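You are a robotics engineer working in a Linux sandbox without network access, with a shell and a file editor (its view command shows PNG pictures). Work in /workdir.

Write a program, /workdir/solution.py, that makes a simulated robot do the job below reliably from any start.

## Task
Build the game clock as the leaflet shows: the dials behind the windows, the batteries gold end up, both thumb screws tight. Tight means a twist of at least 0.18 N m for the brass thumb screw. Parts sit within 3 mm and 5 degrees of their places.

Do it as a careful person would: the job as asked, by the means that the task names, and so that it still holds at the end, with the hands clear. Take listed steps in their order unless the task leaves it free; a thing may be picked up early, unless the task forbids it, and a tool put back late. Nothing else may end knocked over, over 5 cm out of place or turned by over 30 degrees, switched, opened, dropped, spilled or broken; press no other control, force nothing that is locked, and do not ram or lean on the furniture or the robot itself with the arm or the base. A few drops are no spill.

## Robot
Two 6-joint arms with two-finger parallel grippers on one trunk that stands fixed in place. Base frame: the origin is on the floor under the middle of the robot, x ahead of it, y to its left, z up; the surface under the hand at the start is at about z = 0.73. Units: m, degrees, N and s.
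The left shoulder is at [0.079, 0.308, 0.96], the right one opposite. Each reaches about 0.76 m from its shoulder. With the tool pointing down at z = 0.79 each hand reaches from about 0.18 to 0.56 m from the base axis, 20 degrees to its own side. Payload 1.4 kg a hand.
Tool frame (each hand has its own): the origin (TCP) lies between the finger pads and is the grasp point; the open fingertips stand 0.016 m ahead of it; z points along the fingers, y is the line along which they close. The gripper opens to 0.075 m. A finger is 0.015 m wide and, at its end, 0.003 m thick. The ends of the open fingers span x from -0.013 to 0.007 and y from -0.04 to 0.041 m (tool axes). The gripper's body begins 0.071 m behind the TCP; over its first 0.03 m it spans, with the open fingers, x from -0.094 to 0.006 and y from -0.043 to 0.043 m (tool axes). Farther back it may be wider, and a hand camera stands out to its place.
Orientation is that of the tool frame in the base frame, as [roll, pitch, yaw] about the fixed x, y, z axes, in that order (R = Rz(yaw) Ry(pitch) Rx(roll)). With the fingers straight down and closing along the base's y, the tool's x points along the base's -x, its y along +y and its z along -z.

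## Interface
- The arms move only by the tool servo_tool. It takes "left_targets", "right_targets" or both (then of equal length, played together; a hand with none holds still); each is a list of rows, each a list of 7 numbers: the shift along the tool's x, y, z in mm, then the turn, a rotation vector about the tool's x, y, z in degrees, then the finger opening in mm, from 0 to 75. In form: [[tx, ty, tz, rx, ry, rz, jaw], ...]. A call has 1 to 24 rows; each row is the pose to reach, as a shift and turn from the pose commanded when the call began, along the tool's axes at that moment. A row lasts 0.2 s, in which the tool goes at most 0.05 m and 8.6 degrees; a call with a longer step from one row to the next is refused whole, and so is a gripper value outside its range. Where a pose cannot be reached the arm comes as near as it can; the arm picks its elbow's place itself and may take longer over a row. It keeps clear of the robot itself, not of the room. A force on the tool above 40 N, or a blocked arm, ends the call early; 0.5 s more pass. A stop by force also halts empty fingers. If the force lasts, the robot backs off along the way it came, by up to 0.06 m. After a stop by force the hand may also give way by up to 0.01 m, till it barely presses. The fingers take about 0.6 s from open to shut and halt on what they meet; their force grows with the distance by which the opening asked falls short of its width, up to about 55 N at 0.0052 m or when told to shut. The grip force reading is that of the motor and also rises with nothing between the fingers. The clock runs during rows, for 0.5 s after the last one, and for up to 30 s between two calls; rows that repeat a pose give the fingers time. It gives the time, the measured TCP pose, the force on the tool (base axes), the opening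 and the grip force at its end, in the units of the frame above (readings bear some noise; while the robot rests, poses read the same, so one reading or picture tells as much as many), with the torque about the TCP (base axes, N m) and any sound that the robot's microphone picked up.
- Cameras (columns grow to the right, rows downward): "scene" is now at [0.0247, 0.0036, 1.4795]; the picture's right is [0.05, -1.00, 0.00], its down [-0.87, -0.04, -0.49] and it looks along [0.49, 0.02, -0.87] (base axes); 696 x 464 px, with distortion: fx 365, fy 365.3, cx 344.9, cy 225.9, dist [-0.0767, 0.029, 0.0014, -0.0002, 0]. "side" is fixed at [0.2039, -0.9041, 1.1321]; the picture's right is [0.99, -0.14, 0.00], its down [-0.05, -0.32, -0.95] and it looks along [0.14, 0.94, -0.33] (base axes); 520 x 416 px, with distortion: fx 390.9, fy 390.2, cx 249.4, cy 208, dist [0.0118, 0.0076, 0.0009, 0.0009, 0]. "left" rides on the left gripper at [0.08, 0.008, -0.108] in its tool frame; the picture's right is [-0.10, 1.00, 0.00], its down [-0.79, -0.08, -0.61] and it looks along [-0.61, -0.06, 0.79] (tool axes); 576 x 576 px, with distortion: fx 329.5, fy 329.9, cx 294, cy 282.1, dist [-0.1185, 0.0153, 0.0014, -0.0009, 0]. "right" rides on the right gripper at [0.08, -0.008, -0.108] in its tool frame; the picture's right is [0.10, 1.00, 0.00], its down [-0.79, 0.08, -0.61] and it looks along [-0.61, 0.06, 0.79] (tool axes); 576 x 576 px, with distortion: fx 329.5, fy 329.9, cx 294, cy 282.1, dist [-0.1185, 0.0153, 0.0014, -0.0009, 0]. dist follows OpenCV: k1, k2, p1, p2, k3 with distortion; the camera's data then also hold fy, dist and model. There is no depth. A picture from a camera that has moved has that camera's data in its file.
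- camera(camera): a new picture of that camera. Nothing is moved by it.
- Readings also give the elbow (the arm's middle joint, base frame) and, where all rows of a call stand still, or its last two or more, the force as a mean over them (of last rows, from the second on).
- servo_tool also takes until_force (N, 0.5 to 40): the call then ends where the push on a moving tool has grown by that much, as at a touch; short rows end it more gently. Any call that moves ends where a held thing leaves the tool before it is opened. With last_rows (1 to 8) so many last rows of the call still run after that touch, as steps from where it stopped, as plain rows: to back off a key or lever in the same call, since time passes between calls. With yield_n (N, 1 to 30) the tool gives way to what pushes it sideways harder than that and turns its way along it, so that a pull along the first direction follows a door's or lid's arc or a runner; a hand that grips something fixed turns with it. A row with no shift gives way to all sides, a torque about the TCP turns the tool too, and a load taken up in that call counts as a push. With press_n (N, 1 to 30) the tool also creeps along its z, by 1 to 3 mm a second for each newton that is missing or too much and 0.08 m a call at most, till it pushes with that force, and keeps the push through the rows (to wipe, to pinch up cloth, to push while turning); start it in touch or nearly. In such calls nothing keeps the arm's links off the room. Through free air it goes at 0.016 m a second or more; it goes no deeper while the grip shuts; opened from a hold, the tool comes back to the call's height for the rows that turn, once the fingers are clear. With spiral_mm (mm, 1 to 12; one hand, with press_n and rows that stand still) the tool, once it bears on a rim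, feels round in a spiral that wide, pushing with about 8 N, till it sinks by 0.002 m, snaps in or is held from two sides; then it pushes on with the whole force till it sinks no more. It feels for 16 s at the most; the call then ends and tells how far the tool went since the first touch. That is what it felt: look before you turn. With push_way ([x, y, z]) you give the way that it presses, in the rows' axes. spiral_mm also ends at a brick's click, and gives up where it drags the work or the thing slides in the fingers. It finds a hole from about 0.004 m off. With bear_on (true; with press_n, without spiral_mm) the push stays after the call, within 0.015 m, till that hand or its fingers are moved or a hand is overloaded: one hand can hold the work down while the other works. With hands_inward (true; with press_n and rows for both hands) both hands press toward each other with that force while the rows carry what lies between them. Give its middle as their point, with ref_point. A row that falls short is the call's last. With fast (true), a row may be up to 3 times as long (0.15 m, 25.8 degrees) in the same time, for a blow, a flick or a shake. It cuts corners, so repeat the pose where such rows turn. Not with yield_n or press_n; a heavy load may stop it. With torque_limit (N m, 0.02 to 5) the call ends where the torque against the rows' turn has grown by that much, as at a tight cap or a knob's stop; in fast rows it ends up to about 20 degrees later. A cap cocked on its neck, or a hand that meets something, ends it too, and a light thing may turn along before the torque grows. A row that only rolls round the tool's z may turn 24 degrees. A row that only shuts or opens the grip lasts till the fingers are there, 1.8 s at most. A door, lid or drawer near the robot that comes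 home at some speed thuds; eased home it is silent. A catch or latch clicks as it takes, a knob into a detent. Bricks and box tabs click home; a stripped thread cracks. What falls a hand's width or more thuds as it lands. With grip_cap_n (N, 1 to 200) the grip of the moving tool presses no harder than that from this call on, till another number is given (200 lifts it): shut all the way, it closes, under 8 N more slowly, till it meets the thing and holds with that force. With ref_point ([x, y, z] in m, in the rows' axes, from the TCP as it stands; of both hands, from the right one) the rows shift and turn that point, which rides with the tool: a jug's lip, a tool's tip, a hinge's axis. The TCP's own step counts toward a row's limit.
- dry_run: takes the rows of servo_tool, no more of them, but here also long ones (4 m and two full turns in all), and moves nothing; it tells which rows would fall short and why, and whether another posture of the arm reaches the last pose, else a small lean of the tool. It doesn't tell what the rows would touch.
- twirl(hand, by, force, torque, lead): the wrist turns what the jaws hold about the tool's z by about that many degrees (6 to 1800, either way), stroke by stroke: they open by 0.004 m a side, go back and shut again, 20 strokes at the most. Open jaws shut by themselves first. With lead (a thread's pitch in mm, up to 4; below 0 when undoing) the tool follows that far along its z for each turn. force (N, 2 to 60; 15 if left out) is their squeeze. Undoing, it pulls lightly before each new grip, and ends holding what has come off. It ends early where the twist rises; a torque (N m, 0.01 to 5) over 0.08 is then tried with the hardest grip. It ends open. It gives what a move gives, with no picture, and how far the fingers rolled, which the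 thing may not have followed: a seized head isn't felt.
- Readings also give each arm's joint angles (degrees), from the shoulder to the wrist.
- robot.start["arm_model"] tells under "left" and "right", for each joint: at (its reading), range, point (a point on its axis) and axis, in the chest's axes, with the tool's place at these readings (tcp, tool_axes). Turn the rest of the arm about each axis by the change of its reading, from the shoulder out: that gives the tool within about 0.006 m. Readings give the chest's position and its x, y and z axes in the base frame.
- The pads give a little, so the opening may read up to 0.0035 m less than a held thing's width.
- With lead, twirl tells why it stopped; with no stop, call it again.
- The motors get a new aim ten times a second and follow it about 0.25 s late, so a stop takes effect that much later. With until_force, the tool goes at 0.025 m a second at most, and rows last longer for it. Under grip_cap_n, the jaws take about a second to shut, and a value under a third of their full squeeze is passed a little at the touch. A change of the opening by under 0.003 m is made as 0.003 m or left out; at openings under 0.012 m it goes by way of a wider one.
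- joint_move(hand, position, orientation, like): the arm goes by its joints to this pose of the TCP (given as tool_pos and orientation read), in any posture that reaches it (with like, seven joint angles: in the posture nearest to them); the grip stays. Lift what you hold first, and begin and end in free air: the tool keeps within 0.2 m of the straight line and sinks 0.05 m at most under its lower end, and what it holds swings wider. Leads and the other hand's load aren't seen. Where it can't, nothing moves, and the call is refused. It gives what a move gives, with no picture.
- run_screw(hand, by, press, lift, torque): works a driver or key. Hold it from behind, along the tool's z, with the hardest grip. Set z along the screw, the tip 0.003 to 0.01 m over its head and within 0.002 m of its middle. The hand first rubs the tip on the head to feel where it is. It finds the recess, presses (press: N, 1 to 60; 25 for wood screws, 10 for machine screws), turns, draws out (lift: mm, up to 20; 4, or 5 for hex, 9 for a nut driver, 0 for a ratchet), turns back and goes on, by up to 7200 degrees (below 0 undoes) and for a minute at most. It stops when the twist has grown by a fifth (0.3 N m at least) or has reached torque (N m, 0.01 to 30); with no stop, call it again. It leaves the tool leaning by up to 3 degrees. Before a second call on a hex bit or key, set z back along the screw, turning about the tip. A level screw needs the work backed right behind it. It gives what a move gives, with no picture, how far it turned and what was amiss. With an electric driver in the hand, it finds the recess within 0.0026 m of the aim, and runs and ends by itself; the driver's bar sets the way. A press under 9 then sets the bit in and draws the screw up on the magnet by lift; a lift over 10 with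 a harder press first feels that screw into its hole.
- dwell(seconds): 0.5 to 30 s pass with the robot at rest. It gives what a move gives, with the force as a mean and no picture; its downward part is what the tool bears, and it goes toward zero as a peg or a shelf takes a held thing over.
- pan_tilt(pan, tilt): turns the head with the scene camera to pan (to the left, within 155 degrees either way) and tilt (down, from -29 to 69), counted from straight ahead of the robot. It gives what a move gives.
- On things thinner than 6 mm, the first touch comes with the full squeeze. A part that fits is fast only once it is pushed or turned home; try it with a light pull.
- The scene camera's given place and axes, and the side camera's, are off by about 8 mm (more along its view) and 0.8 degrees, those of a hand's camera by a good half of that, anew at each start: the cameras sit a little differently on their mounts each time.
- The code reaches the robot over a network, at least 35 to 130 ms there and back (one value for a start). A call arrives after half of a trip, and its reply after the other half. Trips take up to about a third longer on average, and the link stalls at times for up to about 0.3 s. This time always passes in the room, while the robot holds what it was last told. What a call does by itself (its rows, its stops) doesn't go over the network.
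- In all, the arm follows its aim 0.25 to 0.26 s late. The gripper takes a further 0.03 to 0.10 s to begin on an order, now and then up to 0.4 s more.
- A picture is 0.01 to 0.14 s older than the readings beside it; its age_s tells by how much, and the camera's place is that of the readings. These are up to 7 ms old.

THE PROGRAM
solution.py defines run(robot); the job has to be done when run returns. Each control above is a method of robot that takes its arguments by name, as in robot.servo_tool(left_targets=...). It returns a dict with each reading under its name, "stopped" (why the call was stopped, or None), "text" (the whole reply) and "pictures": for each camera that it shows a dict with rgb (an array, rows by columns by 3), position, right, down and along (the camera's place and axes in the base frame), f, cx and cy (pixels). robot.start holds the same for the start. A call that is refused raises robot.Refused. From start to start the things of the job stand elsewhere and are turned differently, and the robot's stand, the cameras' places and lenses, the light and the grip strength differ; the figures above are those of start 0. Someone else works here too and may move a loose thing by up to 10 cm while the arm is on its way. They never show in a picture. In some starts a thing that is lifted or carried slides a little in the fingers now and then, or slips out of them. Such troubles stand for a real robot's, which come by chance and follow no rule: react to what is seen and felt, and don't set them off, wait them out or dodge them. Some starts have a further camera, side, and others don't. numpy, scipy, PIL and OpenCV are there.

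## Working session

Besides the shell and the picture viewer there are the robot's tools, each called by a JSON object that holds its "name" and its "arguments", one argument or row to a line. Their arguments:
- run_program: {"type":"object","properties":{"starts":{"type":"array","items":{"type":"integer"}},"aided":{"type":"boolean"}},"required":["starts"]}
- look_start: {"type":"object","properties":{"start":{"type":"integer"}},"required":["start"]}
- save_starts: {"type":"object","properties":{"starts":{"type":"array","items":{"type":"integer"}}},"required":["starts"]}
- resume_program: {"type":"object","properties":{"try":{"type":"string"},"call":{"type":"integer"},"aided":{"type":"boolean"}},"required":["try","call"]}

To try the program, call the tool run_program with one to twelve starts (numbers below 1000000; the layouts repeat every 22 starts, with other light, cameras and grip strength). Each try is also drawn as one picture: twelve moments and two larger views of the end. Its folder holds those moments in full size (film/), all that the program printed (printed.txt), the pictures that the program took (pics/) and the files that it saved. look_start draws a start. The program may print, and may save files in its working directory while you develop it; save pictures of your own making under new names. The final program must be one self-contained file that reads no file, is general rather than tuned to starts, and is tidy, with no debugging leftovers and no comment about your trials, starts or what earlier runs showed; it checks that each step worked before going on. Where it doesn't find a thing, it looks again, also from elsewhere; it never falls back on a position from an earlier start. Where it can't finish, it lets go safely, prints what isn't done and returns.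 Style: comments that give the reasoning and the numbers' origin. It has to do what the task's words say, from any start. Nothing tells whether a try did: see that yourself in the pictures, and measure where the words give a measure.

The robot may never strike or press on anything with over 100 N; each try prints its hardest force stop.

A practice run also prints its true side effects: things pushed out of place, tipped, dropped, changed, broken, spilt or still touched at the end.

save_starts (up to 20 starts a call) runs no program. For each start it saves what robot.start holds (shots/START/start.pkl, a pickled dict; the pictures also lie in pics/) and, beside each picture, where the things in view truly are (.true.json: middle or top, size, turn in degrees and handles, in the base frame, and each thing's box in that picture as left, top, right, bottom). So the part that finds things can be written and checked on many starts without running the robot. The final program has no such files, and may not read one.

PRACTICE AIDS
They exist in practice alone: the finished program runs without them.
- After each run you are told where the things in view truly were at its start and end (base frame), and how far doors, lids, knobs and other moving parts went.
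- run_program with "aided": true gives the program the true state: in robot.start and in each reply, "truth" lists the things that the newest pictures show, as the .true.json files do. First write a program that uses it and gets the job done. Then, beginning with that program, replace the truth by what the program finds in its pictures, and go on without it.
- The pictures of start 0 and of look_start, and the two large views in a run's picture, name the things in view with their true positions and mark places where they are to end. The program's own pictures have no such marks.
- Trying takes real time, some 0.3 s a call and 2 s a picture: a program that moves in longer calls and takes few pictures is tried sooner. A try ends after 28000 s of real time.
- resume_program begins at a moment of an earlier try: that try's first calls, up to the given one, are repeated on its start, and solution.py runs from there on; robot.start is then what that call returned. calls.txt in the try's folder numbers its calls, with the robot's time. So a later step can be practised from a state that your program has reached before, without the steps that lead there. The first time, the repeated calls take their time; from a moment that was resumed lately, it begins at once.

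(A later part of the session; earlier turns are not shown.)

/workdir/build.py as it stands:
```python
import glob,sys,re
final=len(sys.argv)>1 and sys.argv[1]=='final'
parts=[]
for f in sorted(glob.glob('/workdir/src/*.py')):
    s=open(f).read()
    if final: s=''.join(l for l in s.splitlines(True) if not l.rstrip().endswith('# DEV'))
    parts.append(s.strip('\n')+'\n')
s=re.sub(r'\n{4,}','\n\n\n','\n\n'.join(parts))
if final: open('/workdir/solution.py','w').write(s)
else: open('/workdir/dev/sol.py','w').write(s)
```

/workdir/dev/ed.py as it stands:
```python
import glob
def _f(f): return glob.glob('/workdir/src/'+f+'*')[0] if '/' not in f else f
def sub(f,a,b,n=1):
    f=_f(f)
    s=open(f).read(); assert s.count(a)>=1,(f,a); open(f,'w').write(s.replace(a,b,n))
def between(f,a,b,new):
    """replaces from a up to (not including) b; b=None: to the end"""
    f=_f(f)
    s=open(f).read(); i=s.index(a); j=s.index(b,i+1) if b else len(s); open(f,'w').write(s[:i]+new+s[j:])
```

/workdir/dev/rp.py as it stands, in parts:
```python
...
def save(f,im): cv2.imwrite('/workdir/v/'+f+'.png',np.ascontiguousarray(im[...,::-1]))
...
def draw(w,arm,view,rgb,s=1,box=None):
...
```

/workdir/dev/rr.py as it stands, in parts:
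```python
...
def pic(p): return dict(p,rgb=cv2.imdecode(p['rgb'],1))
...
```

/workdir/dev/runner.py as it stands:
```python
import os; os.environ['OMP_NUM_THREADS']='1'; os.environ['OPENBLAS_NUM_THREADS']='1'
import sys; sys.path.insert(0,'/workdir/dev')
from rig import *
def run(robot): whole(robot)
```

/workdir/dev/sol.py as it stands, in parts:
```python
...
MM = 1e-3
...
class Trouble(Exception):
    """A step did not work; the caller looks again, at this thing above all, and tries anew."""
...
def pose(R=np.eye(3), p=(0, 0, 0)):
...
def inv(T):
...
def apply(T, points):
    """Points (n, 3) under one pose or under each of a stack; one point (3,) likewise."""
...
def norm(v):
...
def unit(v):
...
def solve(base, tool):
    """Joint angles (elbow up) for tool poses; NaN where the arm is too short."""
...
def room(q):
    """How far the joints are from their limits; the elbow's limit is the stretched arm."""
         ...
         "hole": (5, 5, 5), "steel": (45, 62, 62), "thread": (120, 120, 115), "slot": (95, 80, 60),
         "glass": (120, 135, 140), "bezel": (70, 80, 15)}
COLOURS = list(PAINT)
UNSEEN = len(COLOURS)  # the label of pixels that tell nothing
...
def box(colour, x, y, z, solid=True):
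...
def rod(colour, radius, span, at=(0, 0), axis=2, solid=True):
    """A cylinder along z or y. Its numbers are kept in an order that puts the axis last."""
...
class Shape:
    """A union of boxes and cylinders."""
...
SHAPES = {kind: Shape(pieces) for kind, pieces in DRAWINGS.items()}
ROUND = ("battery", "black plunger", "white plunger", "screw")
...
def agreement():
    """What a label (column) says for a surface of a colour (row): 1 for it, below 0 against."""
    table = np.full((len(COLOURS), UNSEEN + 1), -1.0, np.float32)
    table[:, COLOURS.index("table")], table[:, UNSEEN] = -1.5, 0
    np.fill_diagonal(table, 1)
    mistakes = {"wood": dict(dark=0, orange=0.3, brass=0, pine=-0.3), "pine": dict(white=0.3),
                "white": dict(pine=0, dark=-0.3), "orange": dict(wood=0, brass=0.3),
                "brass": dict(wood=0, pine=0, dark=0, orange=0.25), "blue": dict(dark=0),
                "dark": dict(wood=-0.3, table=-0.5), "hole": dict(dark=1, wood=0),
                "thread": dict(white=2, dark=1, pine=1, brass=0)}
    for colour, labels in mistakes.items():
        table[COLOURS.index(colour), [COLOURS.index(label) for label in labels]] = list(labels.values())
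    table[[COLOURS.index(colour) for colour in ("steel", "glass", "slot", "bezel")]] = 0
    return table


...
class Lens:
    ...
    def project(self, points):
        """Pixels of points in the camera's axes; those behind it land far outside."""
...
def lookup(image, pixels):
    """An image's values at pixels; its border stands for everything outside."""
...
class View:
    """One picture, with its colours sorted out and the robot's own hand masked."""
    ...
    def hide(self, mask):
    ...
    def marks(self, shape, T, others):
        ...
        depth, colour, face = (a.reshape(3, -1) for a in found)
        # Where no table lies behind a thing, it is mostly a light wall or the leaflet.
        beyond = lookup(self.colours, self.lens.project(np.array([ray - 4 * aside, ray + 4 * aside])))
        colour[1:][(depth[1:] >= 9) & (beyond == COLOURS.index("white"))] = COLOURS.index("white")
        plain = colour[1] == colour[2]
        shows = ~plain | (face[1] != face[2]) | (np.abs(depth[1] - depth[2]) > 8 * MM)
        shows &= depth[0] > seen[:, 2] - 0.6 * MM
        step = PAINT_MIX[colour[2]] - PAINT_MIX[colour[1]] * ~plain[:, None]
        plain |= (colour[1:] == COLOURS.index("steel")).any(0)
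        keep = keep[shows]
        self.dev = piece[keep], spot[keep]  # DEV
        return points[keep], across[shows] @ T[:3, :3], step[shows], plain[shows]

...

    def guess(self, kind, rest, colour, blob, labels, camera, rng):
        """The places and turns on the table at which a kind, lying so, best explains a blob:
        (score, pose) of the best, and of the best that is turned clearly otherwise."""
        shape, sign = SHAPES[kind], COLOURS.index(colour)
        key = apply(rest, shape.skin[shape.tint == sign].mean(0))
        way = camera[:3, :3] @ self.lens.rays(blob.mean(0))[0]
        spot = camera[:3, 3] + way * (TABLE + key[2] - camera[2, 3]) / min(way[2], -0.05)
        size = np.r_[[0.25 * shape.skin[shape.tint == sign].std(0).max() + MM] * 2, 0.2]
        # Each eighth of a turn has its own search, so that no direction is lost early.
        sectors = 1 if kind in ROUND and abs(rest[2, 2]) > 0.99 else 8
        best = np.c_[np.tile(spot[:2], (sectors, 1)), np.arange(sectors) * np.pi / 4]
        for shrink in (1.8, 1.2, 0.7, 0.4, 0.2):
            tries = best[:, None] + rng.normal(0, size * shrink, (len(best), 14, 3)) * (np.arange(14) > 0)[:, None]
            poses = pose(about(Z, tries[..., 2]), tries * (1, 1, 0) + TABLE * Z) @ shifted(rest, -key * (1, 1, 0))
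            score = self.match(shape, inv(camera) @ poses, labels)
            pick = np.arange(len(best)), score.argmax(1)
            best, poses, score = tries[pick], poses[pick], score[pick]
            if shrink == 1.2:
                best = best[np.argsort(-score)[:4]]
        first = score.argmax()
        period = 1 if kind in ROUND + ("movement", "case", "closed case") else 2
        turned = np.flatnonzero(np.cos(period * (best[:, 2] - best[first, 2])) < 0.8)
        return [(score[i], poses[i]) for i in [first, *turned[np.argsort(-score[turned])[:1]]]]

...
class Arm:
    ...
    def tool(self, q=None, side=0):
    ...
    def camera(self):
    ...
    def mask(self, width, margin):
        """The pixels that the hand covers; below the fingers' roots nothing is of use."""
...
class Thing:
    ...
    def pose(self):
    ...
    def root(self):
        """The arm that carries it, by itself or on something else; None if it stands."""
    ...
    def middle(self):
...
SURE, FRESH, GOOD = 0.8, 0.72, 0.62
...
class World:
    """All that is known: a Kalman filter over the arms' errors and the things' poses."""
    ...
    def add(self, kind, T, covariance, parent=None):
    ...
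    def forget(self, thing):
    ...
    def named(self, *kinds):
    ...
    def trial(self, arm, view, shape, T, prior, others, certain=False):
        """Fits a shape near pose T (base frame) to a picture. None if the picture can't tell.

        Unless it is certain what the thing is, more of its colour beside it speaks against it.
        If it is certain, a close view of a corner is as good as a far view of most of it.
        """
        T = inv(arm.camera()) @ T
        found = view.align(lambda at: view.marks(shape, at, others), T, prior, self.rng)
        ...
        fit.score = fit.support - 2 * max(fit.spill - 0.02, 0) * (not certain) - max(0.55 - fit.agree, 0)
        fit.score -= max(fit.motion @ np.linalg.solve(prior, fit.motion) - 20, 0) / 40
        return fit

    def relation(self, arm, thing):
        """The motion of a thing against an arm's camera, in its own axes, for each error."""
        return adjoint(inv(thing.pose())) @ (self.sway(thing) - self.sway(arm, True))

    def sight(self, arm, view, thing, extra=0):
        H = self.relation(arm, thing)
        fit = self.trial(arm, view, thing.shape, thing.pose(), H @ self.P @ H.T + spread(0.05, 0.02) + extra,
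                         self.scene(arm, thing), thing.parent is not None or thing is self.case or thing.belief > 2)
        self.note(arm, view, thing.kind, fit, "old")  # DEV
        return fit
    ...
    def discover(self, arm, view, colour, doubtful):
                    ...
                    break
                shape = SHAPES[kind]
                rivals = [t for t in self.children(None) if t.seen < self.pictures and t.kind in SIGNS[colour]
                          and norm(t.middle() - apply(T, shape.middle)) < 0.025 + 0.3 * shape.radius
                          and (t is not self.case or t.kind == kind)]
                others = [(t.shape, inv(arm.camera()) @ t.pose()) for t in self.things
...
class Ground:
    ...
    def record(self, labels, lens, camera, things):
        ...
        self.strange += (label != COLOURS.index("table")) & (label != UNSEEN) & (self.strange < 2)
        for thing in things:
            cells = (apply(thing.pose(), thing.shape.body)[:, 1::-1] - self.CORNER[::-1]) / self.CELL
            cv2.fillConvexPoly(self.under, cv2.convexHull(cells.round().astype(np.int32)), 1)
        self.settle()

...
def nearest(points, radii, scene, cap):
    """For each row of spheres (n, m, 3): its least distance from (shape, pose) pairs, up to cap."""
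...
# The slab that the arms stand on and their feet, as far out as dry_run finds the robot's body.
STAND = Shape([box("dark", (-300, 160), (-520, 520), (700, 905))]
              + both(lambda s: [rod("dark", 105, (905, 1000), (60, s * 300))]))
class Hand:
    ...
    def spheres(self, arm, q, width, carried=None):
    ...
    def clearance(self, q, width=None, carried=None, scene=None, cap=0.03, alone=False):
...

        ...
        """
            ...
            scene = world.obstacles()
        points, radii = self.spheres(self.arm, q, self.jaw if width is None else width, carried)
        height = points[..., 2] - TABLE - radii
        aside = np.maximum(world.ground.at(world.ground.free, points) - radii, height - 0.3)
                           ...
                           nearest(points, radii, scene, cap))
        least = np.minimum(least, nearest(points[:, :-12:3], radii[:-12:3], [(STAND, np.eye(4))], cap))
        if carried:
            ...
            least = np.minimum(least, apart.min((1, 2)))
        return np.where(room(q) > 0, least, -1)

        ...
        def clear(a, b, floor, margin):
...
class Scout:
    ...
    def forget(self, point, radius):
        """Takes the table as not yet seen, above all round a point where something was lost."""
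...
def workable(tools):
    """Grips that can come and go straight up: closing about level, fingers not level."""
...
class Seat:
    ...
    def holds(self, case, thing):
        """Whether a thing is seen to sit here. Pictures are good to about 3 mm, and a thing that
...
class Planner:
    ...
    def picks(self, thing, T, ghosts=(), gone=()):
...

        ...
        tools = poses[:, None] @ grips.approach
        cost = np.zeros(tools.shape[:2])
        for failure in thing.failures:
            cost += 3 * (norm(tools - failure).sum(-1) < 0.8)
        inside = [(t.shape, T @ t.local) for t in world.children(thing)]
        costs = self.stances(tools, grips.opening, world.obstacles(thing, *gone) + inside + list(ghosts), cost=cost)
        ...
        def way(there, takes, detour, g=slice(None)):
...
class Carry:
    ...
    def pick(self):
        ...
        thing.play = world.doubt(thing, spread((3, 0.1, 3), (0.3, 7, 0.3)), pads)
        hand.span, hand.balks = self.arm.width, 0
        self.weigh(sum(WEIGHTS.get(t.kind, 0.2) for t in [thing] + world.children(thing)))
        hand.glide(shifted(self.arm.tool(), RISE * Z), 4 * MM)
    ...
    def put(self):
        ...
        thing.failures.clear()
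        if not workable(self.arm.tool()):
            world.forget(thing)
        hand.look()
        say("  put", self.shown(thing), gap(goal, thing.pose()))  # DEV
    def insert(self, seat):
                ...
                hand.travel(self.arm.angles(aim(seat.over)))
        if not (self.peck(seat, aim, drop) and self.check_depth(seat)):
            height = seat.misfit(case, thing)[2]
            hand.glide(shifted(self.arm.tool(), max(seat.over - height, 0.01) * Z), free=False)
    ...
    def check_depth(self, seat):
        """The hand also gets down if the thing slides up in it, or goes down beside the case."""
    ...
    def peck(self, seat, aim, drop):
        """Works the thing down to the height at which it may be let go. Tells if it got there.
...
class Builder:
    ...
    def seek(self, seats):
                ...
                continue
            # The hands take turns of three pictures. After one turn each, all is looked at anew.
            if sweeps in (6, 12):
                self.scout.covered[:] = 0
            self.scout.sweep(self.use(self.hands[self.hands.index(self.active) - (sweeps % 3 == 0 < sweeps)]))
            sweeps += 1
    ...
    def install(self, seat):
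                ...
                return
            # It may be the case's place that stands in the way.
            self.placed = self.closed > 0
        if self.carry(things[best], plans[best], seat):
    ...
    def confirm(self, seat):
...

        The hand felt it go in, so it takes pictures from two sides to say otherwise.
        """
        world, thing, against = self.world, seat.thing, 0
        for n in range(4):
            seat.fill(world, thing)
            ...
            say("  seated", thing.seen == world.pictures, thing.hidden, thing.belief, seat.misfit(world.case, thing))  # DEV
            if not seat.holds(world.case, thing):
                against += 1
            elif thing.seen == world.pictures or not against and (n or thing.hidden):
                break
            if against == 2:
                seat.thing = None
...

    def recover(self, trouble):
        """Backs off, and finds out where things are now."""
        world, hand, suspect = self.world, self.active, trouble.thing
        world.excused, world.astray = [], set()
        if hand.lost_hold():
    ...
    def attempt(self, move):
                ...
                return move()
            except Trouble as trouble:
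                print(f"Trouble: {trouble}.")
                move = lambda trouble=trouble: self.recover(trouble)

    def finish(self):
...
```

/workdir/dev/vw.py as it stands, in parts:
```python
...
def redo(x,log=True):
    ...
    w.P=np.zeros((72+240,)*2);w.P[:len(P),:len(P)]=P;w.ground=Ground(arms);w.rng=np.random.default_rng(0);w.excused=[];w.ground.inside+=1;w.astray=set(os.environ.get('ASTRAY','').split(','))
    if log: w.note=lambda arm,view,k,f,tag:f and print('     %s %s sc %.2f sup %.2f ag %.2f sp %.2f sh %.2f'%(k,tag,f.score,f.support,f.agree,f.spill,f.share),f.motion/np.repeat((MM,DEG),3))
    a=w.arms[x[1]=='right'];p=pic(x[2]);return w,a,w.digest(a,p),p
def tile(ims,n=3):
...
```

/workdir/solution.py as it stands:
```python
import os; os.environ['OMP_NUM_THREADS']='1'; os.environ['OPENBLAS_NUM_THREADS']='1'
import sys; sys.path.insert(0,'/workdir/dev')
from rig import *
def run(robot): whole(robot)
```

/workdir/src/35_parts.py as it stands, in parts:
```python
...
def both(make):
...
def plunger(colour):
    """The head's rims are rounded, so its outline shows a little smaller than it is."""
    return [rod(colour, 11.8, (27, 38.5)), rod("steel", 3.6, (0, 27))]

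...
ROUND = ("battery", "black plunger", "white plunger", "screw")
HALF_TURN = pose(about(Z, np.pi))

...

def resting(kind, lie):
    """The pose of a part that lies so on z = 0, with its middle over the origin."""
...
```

```bash
cd /workdir/dev; cat > e1.py <<'E'
from ed import *
sub('60','''        points, radii = self.spheres(self.arm, q, self.jaw if width is None else width, carried)
''','''        reached, q = room(q) > 0, np.nan_to_num(q)
        points, radii = self.spheres(self.arm, q, self.jaw if width is None else width, carried)
''')
sub('60','return np.where(room(q) > 0, least, -1)','return np.where(reached, least, -1)')
sub('60','nearest(points[:, :-12:3], radii[:-12:3], [(STAND','nearest(points[:, :-12], radii[:-12], [(STAND')
sub('60','box("dark", (-300, 160)','box("dark", (-300, 158)')
sub('75','''        cost = np.zeros(tools.shape[:2])
        for failure in thing.failures:
            cost += 3 * (norm(tools - failure).sum(-1) < 0.8)
''','''        # A grip that has failed twice is given up, if the thing can be shoved instead.
        tried = sum(norm((tools - failure) * (1, 1, 1, 10)).sum(-1) < 0.8 for failure in thing.failures)
        cost = np.where((tried > 1) & (thing.kind not in ("case", "pane")), np.inf, 3.0 * tried)
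''')
sub('85','''            # It may be the case's place that stands in the way.
''','''            for thing in things:
                thing.failures.clear()
            # It may be the case's place that stands in the way.
''')
sub('85','''            # The hands take turns of three pictures. After one turn each, all is looked at anew.
            if sweeps in (6, 12):
                self.scout.covered[:] = 0
''','''            # The hands take turns of three pictures. After one turn each, all is looked at anew.
            if sweeps == 6:
                self.scout.covered[:], self.scout.lure = 0, 1.0
''')
sub('85','''            except Trouble as trouble:
                print(f"Trouble: {trouble}.")
                move = lambda trouble=trouble: self.recover(trouble)
''','''            except (Trouble, ValueError, LookupError) as trouble:
                # Numbers that make no sense come from a wrong belief too; a fresh look mends both.
                print(f"Trouble: {trouble}.")
                if not isinstance(trouble, Trouble): __import__("traceback").print_exc(file=__import__("sys").stdout); print("CRASH")  # DEV
                move = lambda suspect=getattr(trouble, "thing", None): self.recover(suspect)
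''')
sub('85','''    def recover(self, trouble):
        """Backs off, and finds out where things are now."""
        world, hand, suspect = self.world, self.active, trouble.thing
''','''    def recover(self, suspect):
        """Backs off, and finds out where the suspected thing, or one that fell, is now."""
        world, hand = self.world, self.active
''')
sub('85','''        The hand felt it go in, so it takes pictures from two sides to say otherwise.
        """
        world, thing, against = self.world, seat.thing, 0
''','''        The hand felt it go in, so it takes pictures from two sides to say otherwise; and two
        to outweigh one that does.
        """
        world, thing, against, good = self.world, seat.thing, 0, 0
''')
sub('85','''            if not seat.holds(world.case, thing):
                against += 1
            elif thing.seen == world.pictures or not against and (n or thing.hidden):
                break
''','''            holds = seat.holds(world.case, thing)
            against, good = against + (not holds), good + (holds and thing.seen == world.pictures)
            if good > against or not against and (n or thing.hidden):
                break
''')
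sub('80','''        hand.span, hand.balks = self.arm.width, 0
''','''        hand.span, hand.balks, thing.belief = self.arm.width, 0, 4
''')
sub('80','''        if not workable(self.arm.tool()):
            world.forget(thing)
''','''        if not workable(self.arm.tool()) or thing.belief < 3 and thing is not world.case:
            world.forget(thing)
''')
sub('80','''        if not (self.peck(seat, aim, drop) and self.check_depth(seat)):
''','''        if thing.belief < 3:
            hand.balks += 1
            raise Trouble(f"the {thing.kind} does not look right in the fingers")
        if not (self.peck(seat, aim, drop) and self.check_depth(seat)):
''')
sub('35','''def resting(kind, lie):''','''def end_for_end(shape, T):
    """The pose of a screw or plunger with its head in the same place, and its stem the other way."""
    head = apply(T, shape.centre[0])
    return pose(p=head) @ HALF_TURN @ pose(p=-head) @ T


def level_stem(shape, T):
    return shape in STEMMED and abs(T[2, 2]) < 0.5


def resting(kind, lie):''')
sub('35','''HALF_TURN = pose''','''STEMMED = [SHAPES[kind] for kind in ROUND[1:]]  # their first piece is the head, the last the stem
HALF_TURN = pose''')
sub('40','''    def guess(self, kind''','''    def stem(self, shape, T):
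        """How plainly a stem shows at pose T (0 to 1): as a strip that differs from both its
        sides, be it bright or dark. It may lie 3 mm off."""
        radius, _, half = shape.half[-1]
        line = apply(T, np.outer(np.linspace(0.25, 1.5, 6) * half, Z))
        aside = unit(np.cross(line[0], T[:3, 2]))
        offsets = np.add.outer(np.array([0, -1, 1]) * (radius + 2.5 * MM), np.linspace(-3, 3, 5) * MM)
        pixels = self.lens.project(line + offsets[..., None, None] * aside)
        looks = lookup(self.features, pixels)
        contrast = norm(looks[1:] - looks[0]).min(0) * (lookup(self.labels, pixels[0]) != UNSEEN)
        return np.clip(contrast / 15 - 0.5, 0, 1).mean(1).max()

    def guess(self, kind''')
sub('50','''        fit.score -= max(fit.motion @ np.linalg.solve(prior, fit.motion) - 20, 0) / 40
        return fit
''','''        fit.score -= max(fit.motion @ np.linalg.solve(prior, fit.motion) - 20, 0) / 40
        here, there = self.stems(arm, view, shape, arm.camera() @ fit.pose)
        fit.dev = here, there  # DEV
        fit.score += 0.15 * here - 0.4 * max(there - here, 0)
        return fit

    def stems(self, arm, view, shape, T):
        """How plainly a lying part's stem shows where it should, and on the head's other side."""
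        if not level_stem(shape, T):
            return 0, 0
        return [view.stem(shape, inv(arm.camera()) @ way) for way in (T, end_for_end(shape, T))]
''')
sub('50','''                shape = SHAPES[kind]
                rivals = [''','''                shape = SHAPES[kind]
                if np.diff(self.stems(arm, view, shape, T)) > 0.5:
                    T = end_for_end(shape, T)
                rivals = [''')
sub('./vw.py',"'     %s %s sc %.2f sup %.2f ag %.2f sp %.2f sh %.2f'%(k,tag,f.score,f.support,f.agree,f.spill,f.share)","'     %s %s sc %.2f sup %.2f ag %.2f sp %.2f sh %.2f st %.1f/%.1f'%(k,tag,f.score,f.support,f.agree,f.spill,f.share,*f.dev)")
E
python e1.py; cd ..; python build.py; cd dev; python vw.py 035_start18 123 124 125 126 128 | cut -c1-80 | grep -E "look|screw"; python vw.py 033_start14 99 100 101 102 | cut -c1-90 | grep -E "look|white|screw"; python vw.py 035_start12 100 101 | cut -c1-90 | grep -E "look|white"
```

```text
218 looks
look 123
     screw old sc 0.97 sup 0.97 ag 0.99 sp 0.00 sh 1.00 st 0.0/0.0 [-0.52 -0.2  
     screw old sc 0.82 sup 0.68 ag 0.97 sp 0.03 sh 0.65 st 0.9/0.0 [-0.44  0.13 
     screw old sc 0.83 sup 0.68 ag 0.95 sp 0.01 sh 0.65 st 1.0/0.0 [-0.34  0.22 
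look 124
     screw old sc 0.84 sup 0.72 ag 0.92 sp 0.00 sh 1.00 st 0.8/0.2 [-1.05 -1.68 
look 125
     screw old sc 0.48 sup 0.83 ag 0.83 sp 0.14 sh 1.00 st 0.0/0.9 [ 0.2  -0.26 
     screw old sc 0.41 sup 0.77 ag 0.83 sp 0.14 sh 1.00 st 0.0/0.9 [ 0.25 -0.23 
     screw new0 0 sc 0.82 sup 0.74 ag 0.63 sp 0.01 sh 1.00 st 0.6/0.1 [-1.39 -0.
     screw new1 0 sc 0.87 sup 0.73 ag 0.81 sp 0.00 sh 1.00 st 1.0/0.1 [ 0.44  0.
     screw new0 0 sc 0.79 sup 0.65 ag 0.68 sp 0.00 sh 1.00 st 1.0/0.0 [-0.64 -0.
     screw new1 0 sc 0.89 sup 0.75 ag 0.82 sp 0.00 sh 1.00 st 1.0/0.1 [ 3.24  0.
look 126
     screw old sc 0.25 sup 0.58 ag 0.79 sp 0.11 sh 0.99 st 0.0/0.8 [ 0.03 -0.08 
     screw old sc 0.25 sup 0.58 ag 0.79 sp 0.11 sh 0.99 st 0.0/0.8 [ 0.03 -0.08 
     screw new0 0 sc 0.74 sup 0.64 ag 0.72 sp 0.00 sh 1.00 st 0.7/0.1 [-1.19 -1.
     screw new1 0 sc 0.94 sup 0.79 ag 0.92 sp 0.00 sh 1.00 st 1.0/0.0 [-0.47  0.
     screw new2 0 sc 0.83 sup 0.83 ag 0.66 sp 0.00 sh 1.00 st 0.0/0.0 [-1.27  0.
     screw new1 0 sc 0.96 sup 0.81 ag 0.88 sp 0.00 sh 1.00 st 1.0/0.0 [-5.5   0.
look 128
     screw old sc -0.70 sup 0.16 ag 0.09 sp 0.01 sh 0.82 st 0.0/1.0 [-2.26  0.01
     screw old sc -0.70 sup 0.16 ag 0.09 sp 0.01 sh 0.82 st 0.0/1.0 [-2.27  0.01
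     screw old sc -0.71 sup 0.17 ag 0.07 sp 0.01 sh 0.81 st 0.0/1.0 [-3.22 -0.  
137 looks
look 99
     white plunger old sc -2.01 sup 0.04 ag -1.50 sp 0.00 sh 1.00 st 0.0/0.0 [0. 0. 0. 0. 
     screw old sc 1.06 sup 0.91 ag 0.91 sp 0.00 sh 1.00 st 1.0/0.0 [-0.14  0.89  0.24 -0.1
     white plunger old sc -2.01 sup 0.04 ag -1.50 sp 0.00 sh 1.00 st 0.0/0.0 [0. 0. 0. 0. 
look 100
     white plunger old sc -2.03 sup 0.02 ag -1.50 sp 0.01 sh 1.00 st 0.0/0.0 [0. 0. 0. 0. 
     screw old sc 0.95 sup 0.80 ag 0.92 sp 0.00 sh 1.00 st 1.0/0.0 [ 0.34 -0.11 -0.03 -0.1
     white plunger old sc -2.03 sup 0.02 ag -1.50 sp 0.01 sh 1.00 st 0.0/0.0 [ 0.  0. -0. 
     white plunger new0 0 sc -0.03 sup 0.81 ag 0.99 sp 0.44 sh 0.95 st 0.0/0.0 [-0.86  0.4
     white plunger new2 0 sc -0.46 sup 0.39 ag 0.97 sp 0.44 sh 0.98 st 0.1/0.2 [ 0.98 -0.1
     white plunger new1 0 sc 0.56 sup 0.61 ag 0.69 sp 0.07 sh 1.00 st 0.3/0.2 [-4.23  0.  
     white plunger new1 0 sc 0.54 sup 0.58 ag 0.63 sp 0.05 sh 1.00 st 0.2/0.3 [ 0.82  0.02
     white plunger new2 0 sc 1.10 sup 0.95 ag 0.65 sp 0.00 sh 1.00 st 1.0/0.2 [ 2.13 -0.41
     white plunger new2 0 sc 0.30 sup 0.52 ag 0.74 sp 0.09 sh 1.00 st 0.2/0.4 [-4.3  -0.04
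look 101
     white plunger old sc 0.81 sup 0.66 ag 1.00 sp 0.06 sh 1.00 st 1.0/0.0 [ 0.6   0.11  0
     screw old sc 1.03 sup 0.88 ag 0.93 sp 0.00 sh 1.00 st 1.0/0.0 [ 0.25 -0.1  -0.16  0.0
     white plunger new0 0 sc -0.08 sup 0.63 ag 0.99 sp 0.37 sh 1.00 st 0.0/0.0 [ 1.21 -0.4
look 102
     white plunger old sc 1.06 sup 0.91 ag 0.98 sp 0.00 sh 1.00 st 1.0/0.0 [-0.27  0.59 -0
     screw old sc 1.09 sup 0.94 ag 0.94 sp 0.00 sh 1.00 st 1.0/0.0 [ 1.24 -0.51 -0.02 -0.5
292 looks
look 100
     white plunger old sc -2.03 sup 0.02 ag -1.50 sp 0.00 sh 1.00 st 0.0/0.0 [0. 0. 0. 0. 
     white plunger old sc -2.03 sup 0.02 ag -1.50 sp 0.00 sh 1.00 st 0.0/0.0 [0. 0. 0. 0. 
     white plunger new1 0 sc 0.65 sup 0.50 ag 0.81 sp 0.00 sh 1.00 st 1.0/0.0 [-0.03  0.52
     white plunger new1 0 sc 0.56 sup 0.41 ag 0.84 sp 0.00 sh 1.00 st 1.0/0.0 [ 0.32  0.27
     white plunger new2 0 sc 0.59 sup 0.44 ag 0.79 sp 0.00 sh 1.00 st 1.0/0.0 [-0.4   0.67
     white plunger new2 0 sc 0.10 sup 0.27 ag 0.44 sp 0.07 sh 1.00 st 0.2/0.2 [ 2.25 -0.34
look 101
     white plunger old sc -2.01 sup 0.04 ag -1.50 sp 0.00 sh 1.00 st 0.0/0.0 [0. 0. 0. 0. 
     white plunger old sc -2.01 sup 0.04 ag -1.50 sp 0.00 sh 1.00 st 0.0/0.0 [0. 0. 0. 0. 
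     white plunger new2 0 sc 0.50 sup 0.71 ag 0.40 sp 0.06 sh 1.00 st 0.2/0.2 [-4.15 -0.13
     white plunger new1 0 sc 0.11 sup 0.49 ag 0.37 sp 0.07 sh 1.00 st 0.2/0.5 [ 1.62 -0.1 
     white plunger new0 0 sc 0.14 sup 0.52 ag 0.17 sp 0.00 sh 1.00 st 0.0/0.0 [ 0.17  0.3 
     white plunger new3 0 sc 0.25 sup 0.55 ag 0.35 sp 0.07 sh 1.00 st 0.0/0.0 [-0.14 -0.73
```

```bash
cd /workdir/dev; cat > e1.py <<'E'
from ed import *
sub('30','"glass": (120, 135, 140), "bezel": (70, 80, 15)}','"glass": (120, 135, 140), "bezel": (70, 80, 15), "stem": (45, 62, 62)}')
sub('35','rod("steel", 3.6, (0, 27))','rod("stem", 3.6, (0, 27))')
sub('40','''    table[[COLOURS.index(colour) for colour in ("steel", "glass", "slot", "bezel")]] = 0
''','''    table[[COLOURS.index(colour) for colour in ("steel", "glass", "slot", "bezel", "stem")]] = 0
    # A polished stem mirrors the table when it stands, and the ceiling when it lies.
    table[COLOURS.index("stem"), [COLOURS.index(label) for label in ("white", "dark", "pine")]] = 1, 0.4, 0.4
''')
sub('40','''plain |= (colour[1:] == COLOURS.index("steel")).any(0)''','''plain |= np.isin(colour[1:], (COLOURS.index("steel"), COLOURS.index("stem"))).any(0)''')
E
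python e1.py; cd ..; python build.py; cd dev; cat > t1.py <<'E'
from vw import *
import os,sys
from multiprocessing import Pool
def mk(c,stem): return Shape([rod(c, 11.8, (27, 38.5)), rod(stem, 3.6, (0, 27))])
V={k:[mk(c,'steel'),SHAPES[k]] for k,c in(('black plunger','dark'),('white plunger','white'))}
def world(x):
    w=World.__new__(World);w.arms,w.things,P,w.pictures,w.case,w.sought=pickle.loads(x[4])
    for t in w.things: t.shape=SHAPES[t.kind]
    w.P=np.zeros((72+240,)*2);w.P[:len(P),:len(P)]=P;w.rng=np.random.default_rng(0);w.excused=[];w.astray=set();return w
def one(run):
    out=[];S=[]
    for i,x in enumerate(looks(run)):
        w=world(x);a=w.arms[x[1]=='right'];v=None
        for t in w.named('black plunger','white plunger','screw'):
            s=apply(inv(a.camera()),t.middle());u=a.lens.project(s)
            if t.belief<2 or norm(s)>.5 or (u<30).any() or u[0]>546 or u[1]>380 or (i%3 and not t.root() and t.pose()[2,2]>.9): continue
            if v is None: v=View(pic(x[2]),a.lens);v.hide(a.mask(a.width,3))
            sit='hand' if t.root() else 'seat' if t.parent else 'stand' if t.pose()[2,2]>.9 else 'lying'
            r=[]
            if t.kind=='screw':
                f=w.sight(a,v,t)
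                if f and f.share>.6 and f.dev[1]-f.dev[0]>.15: print(run,i,sit,'%.2f'%f.score,np.round(f.dev,2))
                continue
            for sh in V[t.kind]:
                t.shape=sh;f=w.sight(a,v,t);r+=[f.score,f.agree,f.share,f.end_on] if f else [np.nan]*4
            out.append((t.kind,sit,run,i,r))
    return out
if __name__=='__main__':
    runs=[r for r in sorted(os.listdir('../runs')) if r[:3] in('035',)]+['033_start14']
    R=sum(Pool(2).map(one,runs),[])
    for k in V:
        for sit in('stand','lying','hand','seat'):
            A=np.array([r[4] for r in R if r[0]==k and r[1]==sit],float)
            if not len(A): continue
            A=A[(A[:,2]>.4)&(A[:,3]==0)]
            print(k,sit,len(A),'GOOD %.2f -> %.2f  SURE %.2f -> %.2f  agree %.2f -> %.2f'%(np.mean(A[:,0]>GOOD),np.mean(A[:,4]>GOOD),np.mean(A[:,0]>SURE),np.mean(A[:,4]>SURE),np.nanmedian(A[:,1]),np.nanmedian(A[:,5])))
E
time python t1.py 2>&1 | grep -v Warn;  python vw.py 033_start14 100 | cut -c1-90 | grep -E "look|white"; python vw.py 035_start12 100:60,0,200 101:100,180,150 | cut -c1-90 | grep -E "look|white"
```

```text
035_start1 43 lying 0.52 [0.06 0.46]
035_start1 73 lying 0.61 [0.03 0.53]
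035_start1 103 lying 0.56 [0.   0.38]
035_start10 101 lying 0.94 [0.   0.16]
035_start10 108 lying 0.91 [0.02 0.25]
035_start10 109 lying 0.91 [0.09 0.34]
035_start16 42 lying 0.80 [0.  0.5]
035_start16 43 lying 0.73 [0.   0.67]
035_start16 48 lying 0.83 [0.   0.43]
035_start16 49 lying 0.79 [0.   0.51]
035_start16 50 lying 0.71 [0.03 0.76]
035_start16 51 lying 0.87 [0.   0.33]
035_start16 74 lying 0.94 [0.   0.16]
035_start16 129 lying 0.91 [0.   0.24]
035_start16 131 hand 0.80 [0.  0.5]
035_start17 53 lying 0.76 [0.27 0.74]
035_start17 55 lying 0.85 [0.3  0.78]
035_start17 112 lying 0.89 [0.   0.27]
035_start21 46 lying 0.93 [0.   0.16]
035_start21 115 lying 0.93 [0.   0.17]
035_start21 116 lying 0.92 [0.   0.19]
035_start21 117 lying 0.87 [0.   0.33]
035_start21 118 hand 0.80 [0.01 0.5 ]
035_start3 36 lying -0.38 [0.04 0.83]
035_start3 60 lying 0.66 [0.69 0.89]
035_start3 69 lying 0.54 [0.58 0.97]
black plunger stand 73 GOOD 0.97 -> 0.97  SURE 0.96 -> 0.93  agree 0.83 -> 0.69
black plunger hand 54 GOOD 0.98 -> 0.98  SURE 0.96 -> 0.96  agree 0.92 -> 0.85
black plunger seat 84 GOOD 0.95 -> 0.95  SURE 0.67 -> 0.67  agree 0.89 -> 0.86
white plunger stand 80 GOOD 0.99 -> 0.99  SURE 0.97 -> 0.95  agree 0.94 -> 0.82
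white plunger lying 5 GOOD 0.60 -> 0.60  SURE 0.40 -> 0.60  agree 0.98 -> 0.82
white plunger hand 42 GOOD 0.81 -> 0.83  SURE 0.67 -> 0.62  agree 0.53 -> 0.51
white plunger seat 72 GOOD 0.90 -> 0.90  SURE 0.79 -> 0.81  agree 0.96 -> 0.93
137 looks
look 100
     white plunger old sc -1.91 sup 0.02 ag -1.38 sp 0.01 sh 1.00 st 0.0/0.0 [0. 0. 0. 0. 
     white plunger old sc -1.91 sup 0.02 ag -1.38 sp 0.01 sh 1.00 st 0.0/0.0 [ 0.  0. -0. 
     white plunger new0 0 sc 0.19 sup 0.81 ag 0.83 sp 0.33 sh 0.95 st 0.0/0.0 [-0.86  0.45
     white plunger new1 0 sc 0.07 sup 0.59 ag 0.93 sp 0.31 sh 1.00 st 0.4/0.0 [ 1.15  0.02
     white plunger new2 0 sc -0.08 sup 0.60 ag 0.96 sp 0.39 sh 1.00 st 0.4/0.0 [-5.49  0.8
     white plunger new2 0 sc -0.12 sup 0.54 ag 0.96 sp 0.37 sh 0.98 st 0.3/0.0 [ 0.54 -1.2
     white plunger new2 0 sc 1.10 sup 0.95 ag 0.69 sp 0.00 sh 1.00 st 1.0/0.2 [ 1.04  0.36
     white plunger new1 0 sc 0.85 sup 0.70 ag 0.64 sp 0.00 sh 1.00 st 1.0/0.2 [ 1.88  0.18
     white plunger new3 0 sc 0.42 sup 0.47 ag 0.55 sp 0.05 sh 1.00 st 0.0/0.0 [-0.38  0.66
     white plunger new1 0 sc 0.57 sup 0.58 ag 0.54 sp 0.04 sh 1.00 st 0.3/0.2 [-2.21  0.01
292 looks
look 100
     white plunger old sc -1.94 sup 0.02 ag -1.41 sp 0.00 sh 1.00 st 0.0/0.0 [0. 0. 0. 0. 
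     white plunger old sc -1.94 sup 0.02 ag -1.41 sp 0.00 sh 1.00 st 0.0/0.0 [0. 0. 0. 0. 
     white plunger new1 0 sc 0.56 sup 0.41 ag 0.80 sp 0.00 sh 1.00 st 1.0/0.0 [ 0.32  0.29
     white plunger new2 0 sc 0.65 sup 0.50 ag 0.80 sp 0.00 sh 1.00 st 1.0/0.0 [ 0.07  0.58
     white plunger new3 0 sc 0.14 sup 0.31 ag 0.41 sp 0.04 sh 1.00 st 0.0/0.0 [ 0.77  0.92
look 101
     white plunger old sc -2.01 sup 0.04 ag -1.50 sp 0.00 sh 1.00 st 0.0/0.0 [0. 0. 0. 0. 
     white plunger old sc -2.01 sup 0.04 ag -1.50 sp 0.00 sh 1.00 st 0.0/0.0 [0. 0. 0. 0. 
     white plunger new0 0 sc 0.20 sup 0.53 ag 0.22 sp 0.00 sh 1.00 st 0.0/0.0 [ 0.17  0.22
     white plunger new1 0 sc 0.72 sup 0.65 ag 0.47 sp 0.00 sh 1.00 st 1.0/0.1 [ 1.24  0.16
     white plunger new2 0 sc 0.59 sup 0.51 ag 0.50 sp 0.00 sh 1.00 st 0.8/0.3 [  4.92   0.
     white plunger new3 0 sc 0.32 sup 0.55 ag 0.38 sp 0.05 sh 1.00 st 0.0/0.0 [-0.14 -0.73
real	0m41.947s
user	1m10.506s
sys	0m4.204s
```

```bash
cd /workdir/dev; cat > e1.py <<'E'
from ed import *
sub('40','''        contrast = norm(looks[1:] - looks[0]).min(0) * (lookup(self.labels, pixels[0]) != UNSEEN)
        return np.clip(contrast / 15 - 0.5, 0, 1).mean(1).max()
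''','''        contrast = norm(looks[1:] - looks[0]).min(0) * (lookup(self.labels, pixels[0]) != UNSEEN)
        # The head reaches 13 mm from its middle, and has bright and dark strips of its own.
        beyond = norm(np.cross(unit(line), apply(T, shape.centre[0]))) > 14 * MM
        return np.clip(contrast * beyond / 15 - 0.5, 0, 1).mean(1).max()
''')
E
python e1.py; cd ..; python build.py; cd dev; python t1.py 2>&1 | grep -v Warn | head -12;  python vw.py 035_start18 124 125 126 128 | cut -c1-80 | grep -E "look|screw"; python vw.py 035_start12 100:60,0,200 101:100,180,150 q >/dev/null; python vw.py 035_start1 43 73 103 q
```

```text
035_start14 50 lying 0.41 [0.   0.49]
035_start14 51 lying 0.47 [0.   0.47]
035_start14 60 lying 0.73 [0.17 0.62]
035_start18 46 lying 0.62 [0.17 0.67]
035_start18 47 lying 0.61 [0.11 0.83]
035_start18 48 lying 0.71 [0.42 0.67]
035_start18 58 lying 0.82 [0.   0.17]
035_start18 80 lying 0.31 [0.   0.52]
035_start18 125 lying 0.54 [0.   0.67]
035_start18 126 lying 0.45 [0.  0.5]
035_start18 127 lying 0.50 [0.09 0.33]
035_start18 128 hand -0.44 [0.   0.33]
218 looks
look 124
     screw old sc 0.79 sup 0.72 ag 0.92 sp 0.00 sh 1.00 st 0.5/0.2 [-1.05 -1.68 
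     screw old sc 0.77 sup 0.69 ag 0.88 sp 0.00 sh 1.00 st 0.5/0.0 [-0.9   0.65 
     screw new1 0 sc 1.00 sup 0.95 ag 0.94 sp 0.00 sh 1.00 st 0.3/0.0 [-0.97  0.
     screw new1 0.12 sc 0.98 sup 0.93 ag 0.97 sp 0.00 sh 1.00 st 0.3/0.0 [-0.93 
     screw new0 0 sc 0.83 sup 0.90 ag 0.77 sp 0.00 sh 1.00 st 0.0/0.2 [ 0.5   0.
     screw new0 0.12 sc 1.00 sup 1.00 ag 0.78 sp 0.00 sh 1.00 st 0.0/0.0 [ 0.4  
     screw new0 0 sc 0.31 sup 0.37 ag 0.83 sp 0.09 sh 0.89 st 0.5/0.0 [-1.28  0.
     screw new0 0.12 sc 0.47 sup 0.42 ag 0.81 sp 0.04 sh 0.90 st 0.6/0.0 [-1.11 
     screw new2 0 sc 0.48 sup 0.48 ag 0.88 sp 0.00 sh 1.00 st 0.0/0.0 [ 0.19  0.
     screw new2 0.12 sc 0.56 sup 0.56 ag 0.83 sp 0.00 sh 1.00 st 0.0/0.0 [-2.24 
look 125
     screw old sc 0.56 sup 0.83 ag 0.83 sp 0.14 sh 1.00 st 0.0/0.7 [ 0.2  -0.26 
     screw old sc 0.51 sup 0.77 ag 0.83 sp 0.14 sh 1.00 st 0.0/0.7 [ 0.25 -0.23 
     screw new0 0 sc 0.81 sup 0.74 ag 0.63 sp 0.01 sh 1.00 st 0.5/0.1 [-1.39 -0.
     screw new1 0 sc 0.85 sup 0.73 ag 0.81 sp 0.00 sh 1.00 st 0.8/0.1 [ 0.44  0.
     screw new0 0 sc 0.25 sup 0.70 ag 0.82 sp 0.14 sh 1.00 st 0.0/0.5 [ 0.13  1.
     screw new1 0 sc 0.87 sup 0.75 ag 0.82 sp 0.00 sh 1.00 st 0.8/0.1 [ 3.24  0.
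look 126
     screw old sc 0.38 sup 0.58 ag 0.79 sp 0.11 sh 0.99 st 0.0/0.5 [ 0.03 -0.08 
     screw old sc 0.38 sup 0.58 ag 0.79 sp 0.11 sh 0.99 st 0.0/0.5 [ 0.03 -0.08 
     screw new0 0 sc 0.66 sup 0.64 ag 0.72 sp 0.00 sh 1.00 st 0.2/0.1 [-1.19 -1.
     screw new1 0 sc 0.92 sup 0.79 ag 0.92 sp 0.00 sh 1.00 st 0.8/0.0 [-0.47  0.
     screw new2 0 sc 0.83 sup 0.83 ag 0.66 sp 0.00 sh 1.00 st 0.0/0.0 [-1.27  0.
     screw new1 0 sc 0.94 sup 0.81 ag 0.88 sp 0.00 sh 1.00 st 0.8/0.0 [-5.5   0.
look 128
     screw old sc -0.44 sup 0.16 ag 0.09 sp 0.01 sh 0.82 st 0.0/0.3 [-2.26  0.01
     screw old sc -0.44 sup 0.16 ag 0.09 sp 0.01 sh 0.82 st 0.0/0.3 [-2.27  0.01
     screw old sc -0.44 sup 0.17 ag 0.07 sp 0.01 sh 0.81 st 0.0/0.3 [-3.22 -0.  
173 looks
look 43
look 73
look 103
```

```bash
cd /workdir/dev; python t1.py 2>&1 | grep -v Warn | tail -n +13 | head -12; cat > t2.py <<'E'
from vw import *
import sys
ims=[]
for s in sys.argv[1:]:
    run,i=s.split(':');w,a,v,p=redo(looks(run)[int(i)],False)
    for t in w.named('screw'):
        u=a.lens.project(apply(inv(a.camera()),t.middle()))
        if (u>30).all() and (u<546).all() and u[1]<400 and level_stem(t.shape,t.pose()):
            h,th=w.stems(a,v,t.shape,t.pose())
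            if th>h or len(ims)<0:
                im=draw(w,a,v,p['rgb'],4);x,y=(u*4).astype(int);im=cv2.copyMakeBorder(im,200,200,200,200,0)[y+50:y+350,x+50:x+350].copy();cv2.putText(im,'%s %.1f/%.1f'%(s,h,th),(3,14),0,.5,(255,255,0));ims.append(im)
save('a',tile(ims,4))
E
python t2.py 035_start14:50 035_start14:51 035_start14:60 035_start18:46 035_start18:47 035_start18:48 035_start18:80 035_start18:124
```

```text
035_start14 50 lying 0.41 [0.   0.49]
035_start14 51 lying 0.47 [0.   0.47]
035_start14 60 lying 0.73 [0.17 0.62]
035_start18 46 lying 0.62 [0.17 0.67]
035_start18 47 lying 0.61 [0.11 0.83]
035_start18 48 lying 0.71 [0.42 0.67]
035_start18 58 lying 0.82 [0.   0.17]
035_start18 80 lying 0.31 [0.   0.52]
035_start18 125 lying 0.54 [0.   0.67]
035_start18 126 lying 0.45 [0.  0.5]
035_start18 127 lying 0.50 [0.09 0.33]
035_start18 128 hand -0.44 [0.   0.33]
```

View /workdir/v/a.png

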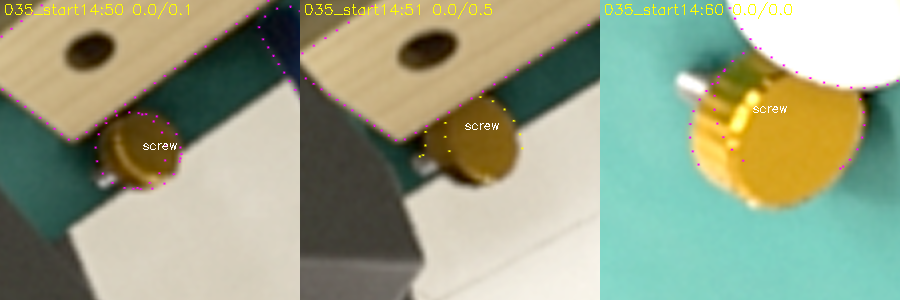

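```bash
cd /workdir/dev; ls ../runs/035_start14/c*.pkl | sed 's/.*\/c//; s/.pkl//' | sort -n | tr '\n' ' '; python why.py 035_start14:471 screw | tail -9; cat ms.sh; timeout 500 python mock.py 035_start14:471 2>&1 | sh ms.sh | head -20; grep -E "^(screw|site|shove|battery)" ../runs/033_start14/log.txt ../runs/032_start14/log.txt | cut -c1-150 | head -20
```

```text
66 93 119 168 196 227 255 279 311 344 369 384 408 444 471 482 491 500 509 518 527 536 545 554 563 572 584 screw [ 190. -198.  738.] axis [ 0.47 -0.78  0.41] workable 512 reach [ 99 147]
   left tilt 38 close.z -0.46 base -0.4 {'holder6': np.float64(-0.7)}
   left tilt 38 close.z -0.46 base 1.6 {'holder6': np.float64(-1.1)}
   left tilt 32 close.z -0.46 base 2.5 {'holder6': np.float64(-1.3)}
   left tilt 58 close.z 0.41 base -1.5 {}
   right tilt 15 close.z -0.24 base 6.0 {'holder6': np.float64(-0.4)}
   right tilt 37 close.z 0.24 base 3.6 {'holder6': np.float64(-0.5)}
   right tilt 37 close.z 0.24 base 5.6 {'holder6': np.float64(-0.5)}
   right tilt 38 close.z -0.46 base -0.3 {'holder6': np.float64(-0.7)}
awk '/^#####/{printf "\n%s ",$2; next} /cost/{printf "%s:%s%s ", substr($1,1,3), ($1=="black"||$1=="white")?$5:$4, (/None/?"*":""); next} /^twirl/{next} {printf "| %s ", substr($0,1,64)}' | cut -c1-460

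035_start14 | shove screw right [ 190. -198.  738.] by [18. 68.  0.] tilt 26 scr:0.9 | The clock is built; its screws took 0.43 and 0.43 N m. | cpu 8 
../runs/033_start14/log.txt:site (array([ 0.3 , -0.12]), 150, ['top']) [106.5 105.8 133.6]
../runs/033_start14/log.txt:site None [84.8 84.2 84.2]
../runs/033_start14/log.txt:battery left cost 0.7 6 tilt 30/30 skew 0 t 447.4
../runs/033_start14/log.txt:battery right cost 2.8 21 tilt 30/30 skew 0 t 347.4
../runs/033_start14/log.txt:screw left cost 0.9 18 tilt 26/40 skew 0 t 751.8
../runs/032_start14/log.txt:site (array([0.22, 0.12]), -90, []) [33.8 33.8 69.1]
../runs/032_start14/log.txt:battery left cost 0.5 6 tilt 0/0 skew 0 t 432.0
../runs/032_start14/log.txt:battery right cost 2.0 4 tilt 40/40 skew 0 t 394.4
../runs/032_start14/log.txt:battery right cost 1.6 3 tilt 21/30 skew 0 t 604.3
../runs/032_start14/log.txt:battery right cost 1.6 3 tilt 20/30 skew 0 t 728.2
../runs/032_start14/log.txt:battery right cost 1.6 3 tilt 21/30 skew 0 t 852.3
../runs/032_start14/log.txt:battery right cost 1.6 3 tilt 21/30 skew 0 t 976.6
../runs/032_start14/log.txt:battery right cost 1.6 3 tilt 21/30 skew 0 t 1101.3
../runs/032_start14/log.txt:battery right cost 1.6 3 tilt 21/30 skew 0 t 1226.7
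../runs/032_start14/log.txt:battery right cost 1.6 3 tilt 21/30 skew 0 t 1352.7
../runs/032_start14/log.txt:battery right cost 1.7 2 tilt 22/30 skew 0 t 1478.4
../runs/032_start14/log.txt:battery right cost 1.7 3 tilt 23/30 skew 0 t 1602.5
../runs/032_start14/log.txt:battery right cost 1.7 3 tilt 23/30 skew 0 t 1728.0
../runs/032_start14/log.txt:battery right cost 1.7 3 tilt 23/30 skew 0 t 1853.3
../runs/032_start14/log.txt:battery right cost 4.5 None tilt 23/30 skew 0 t 1987.0
```

```bash
cd /workdir; python build.py && cp dev/runner.py solution.py
```

```text
(no output)
```

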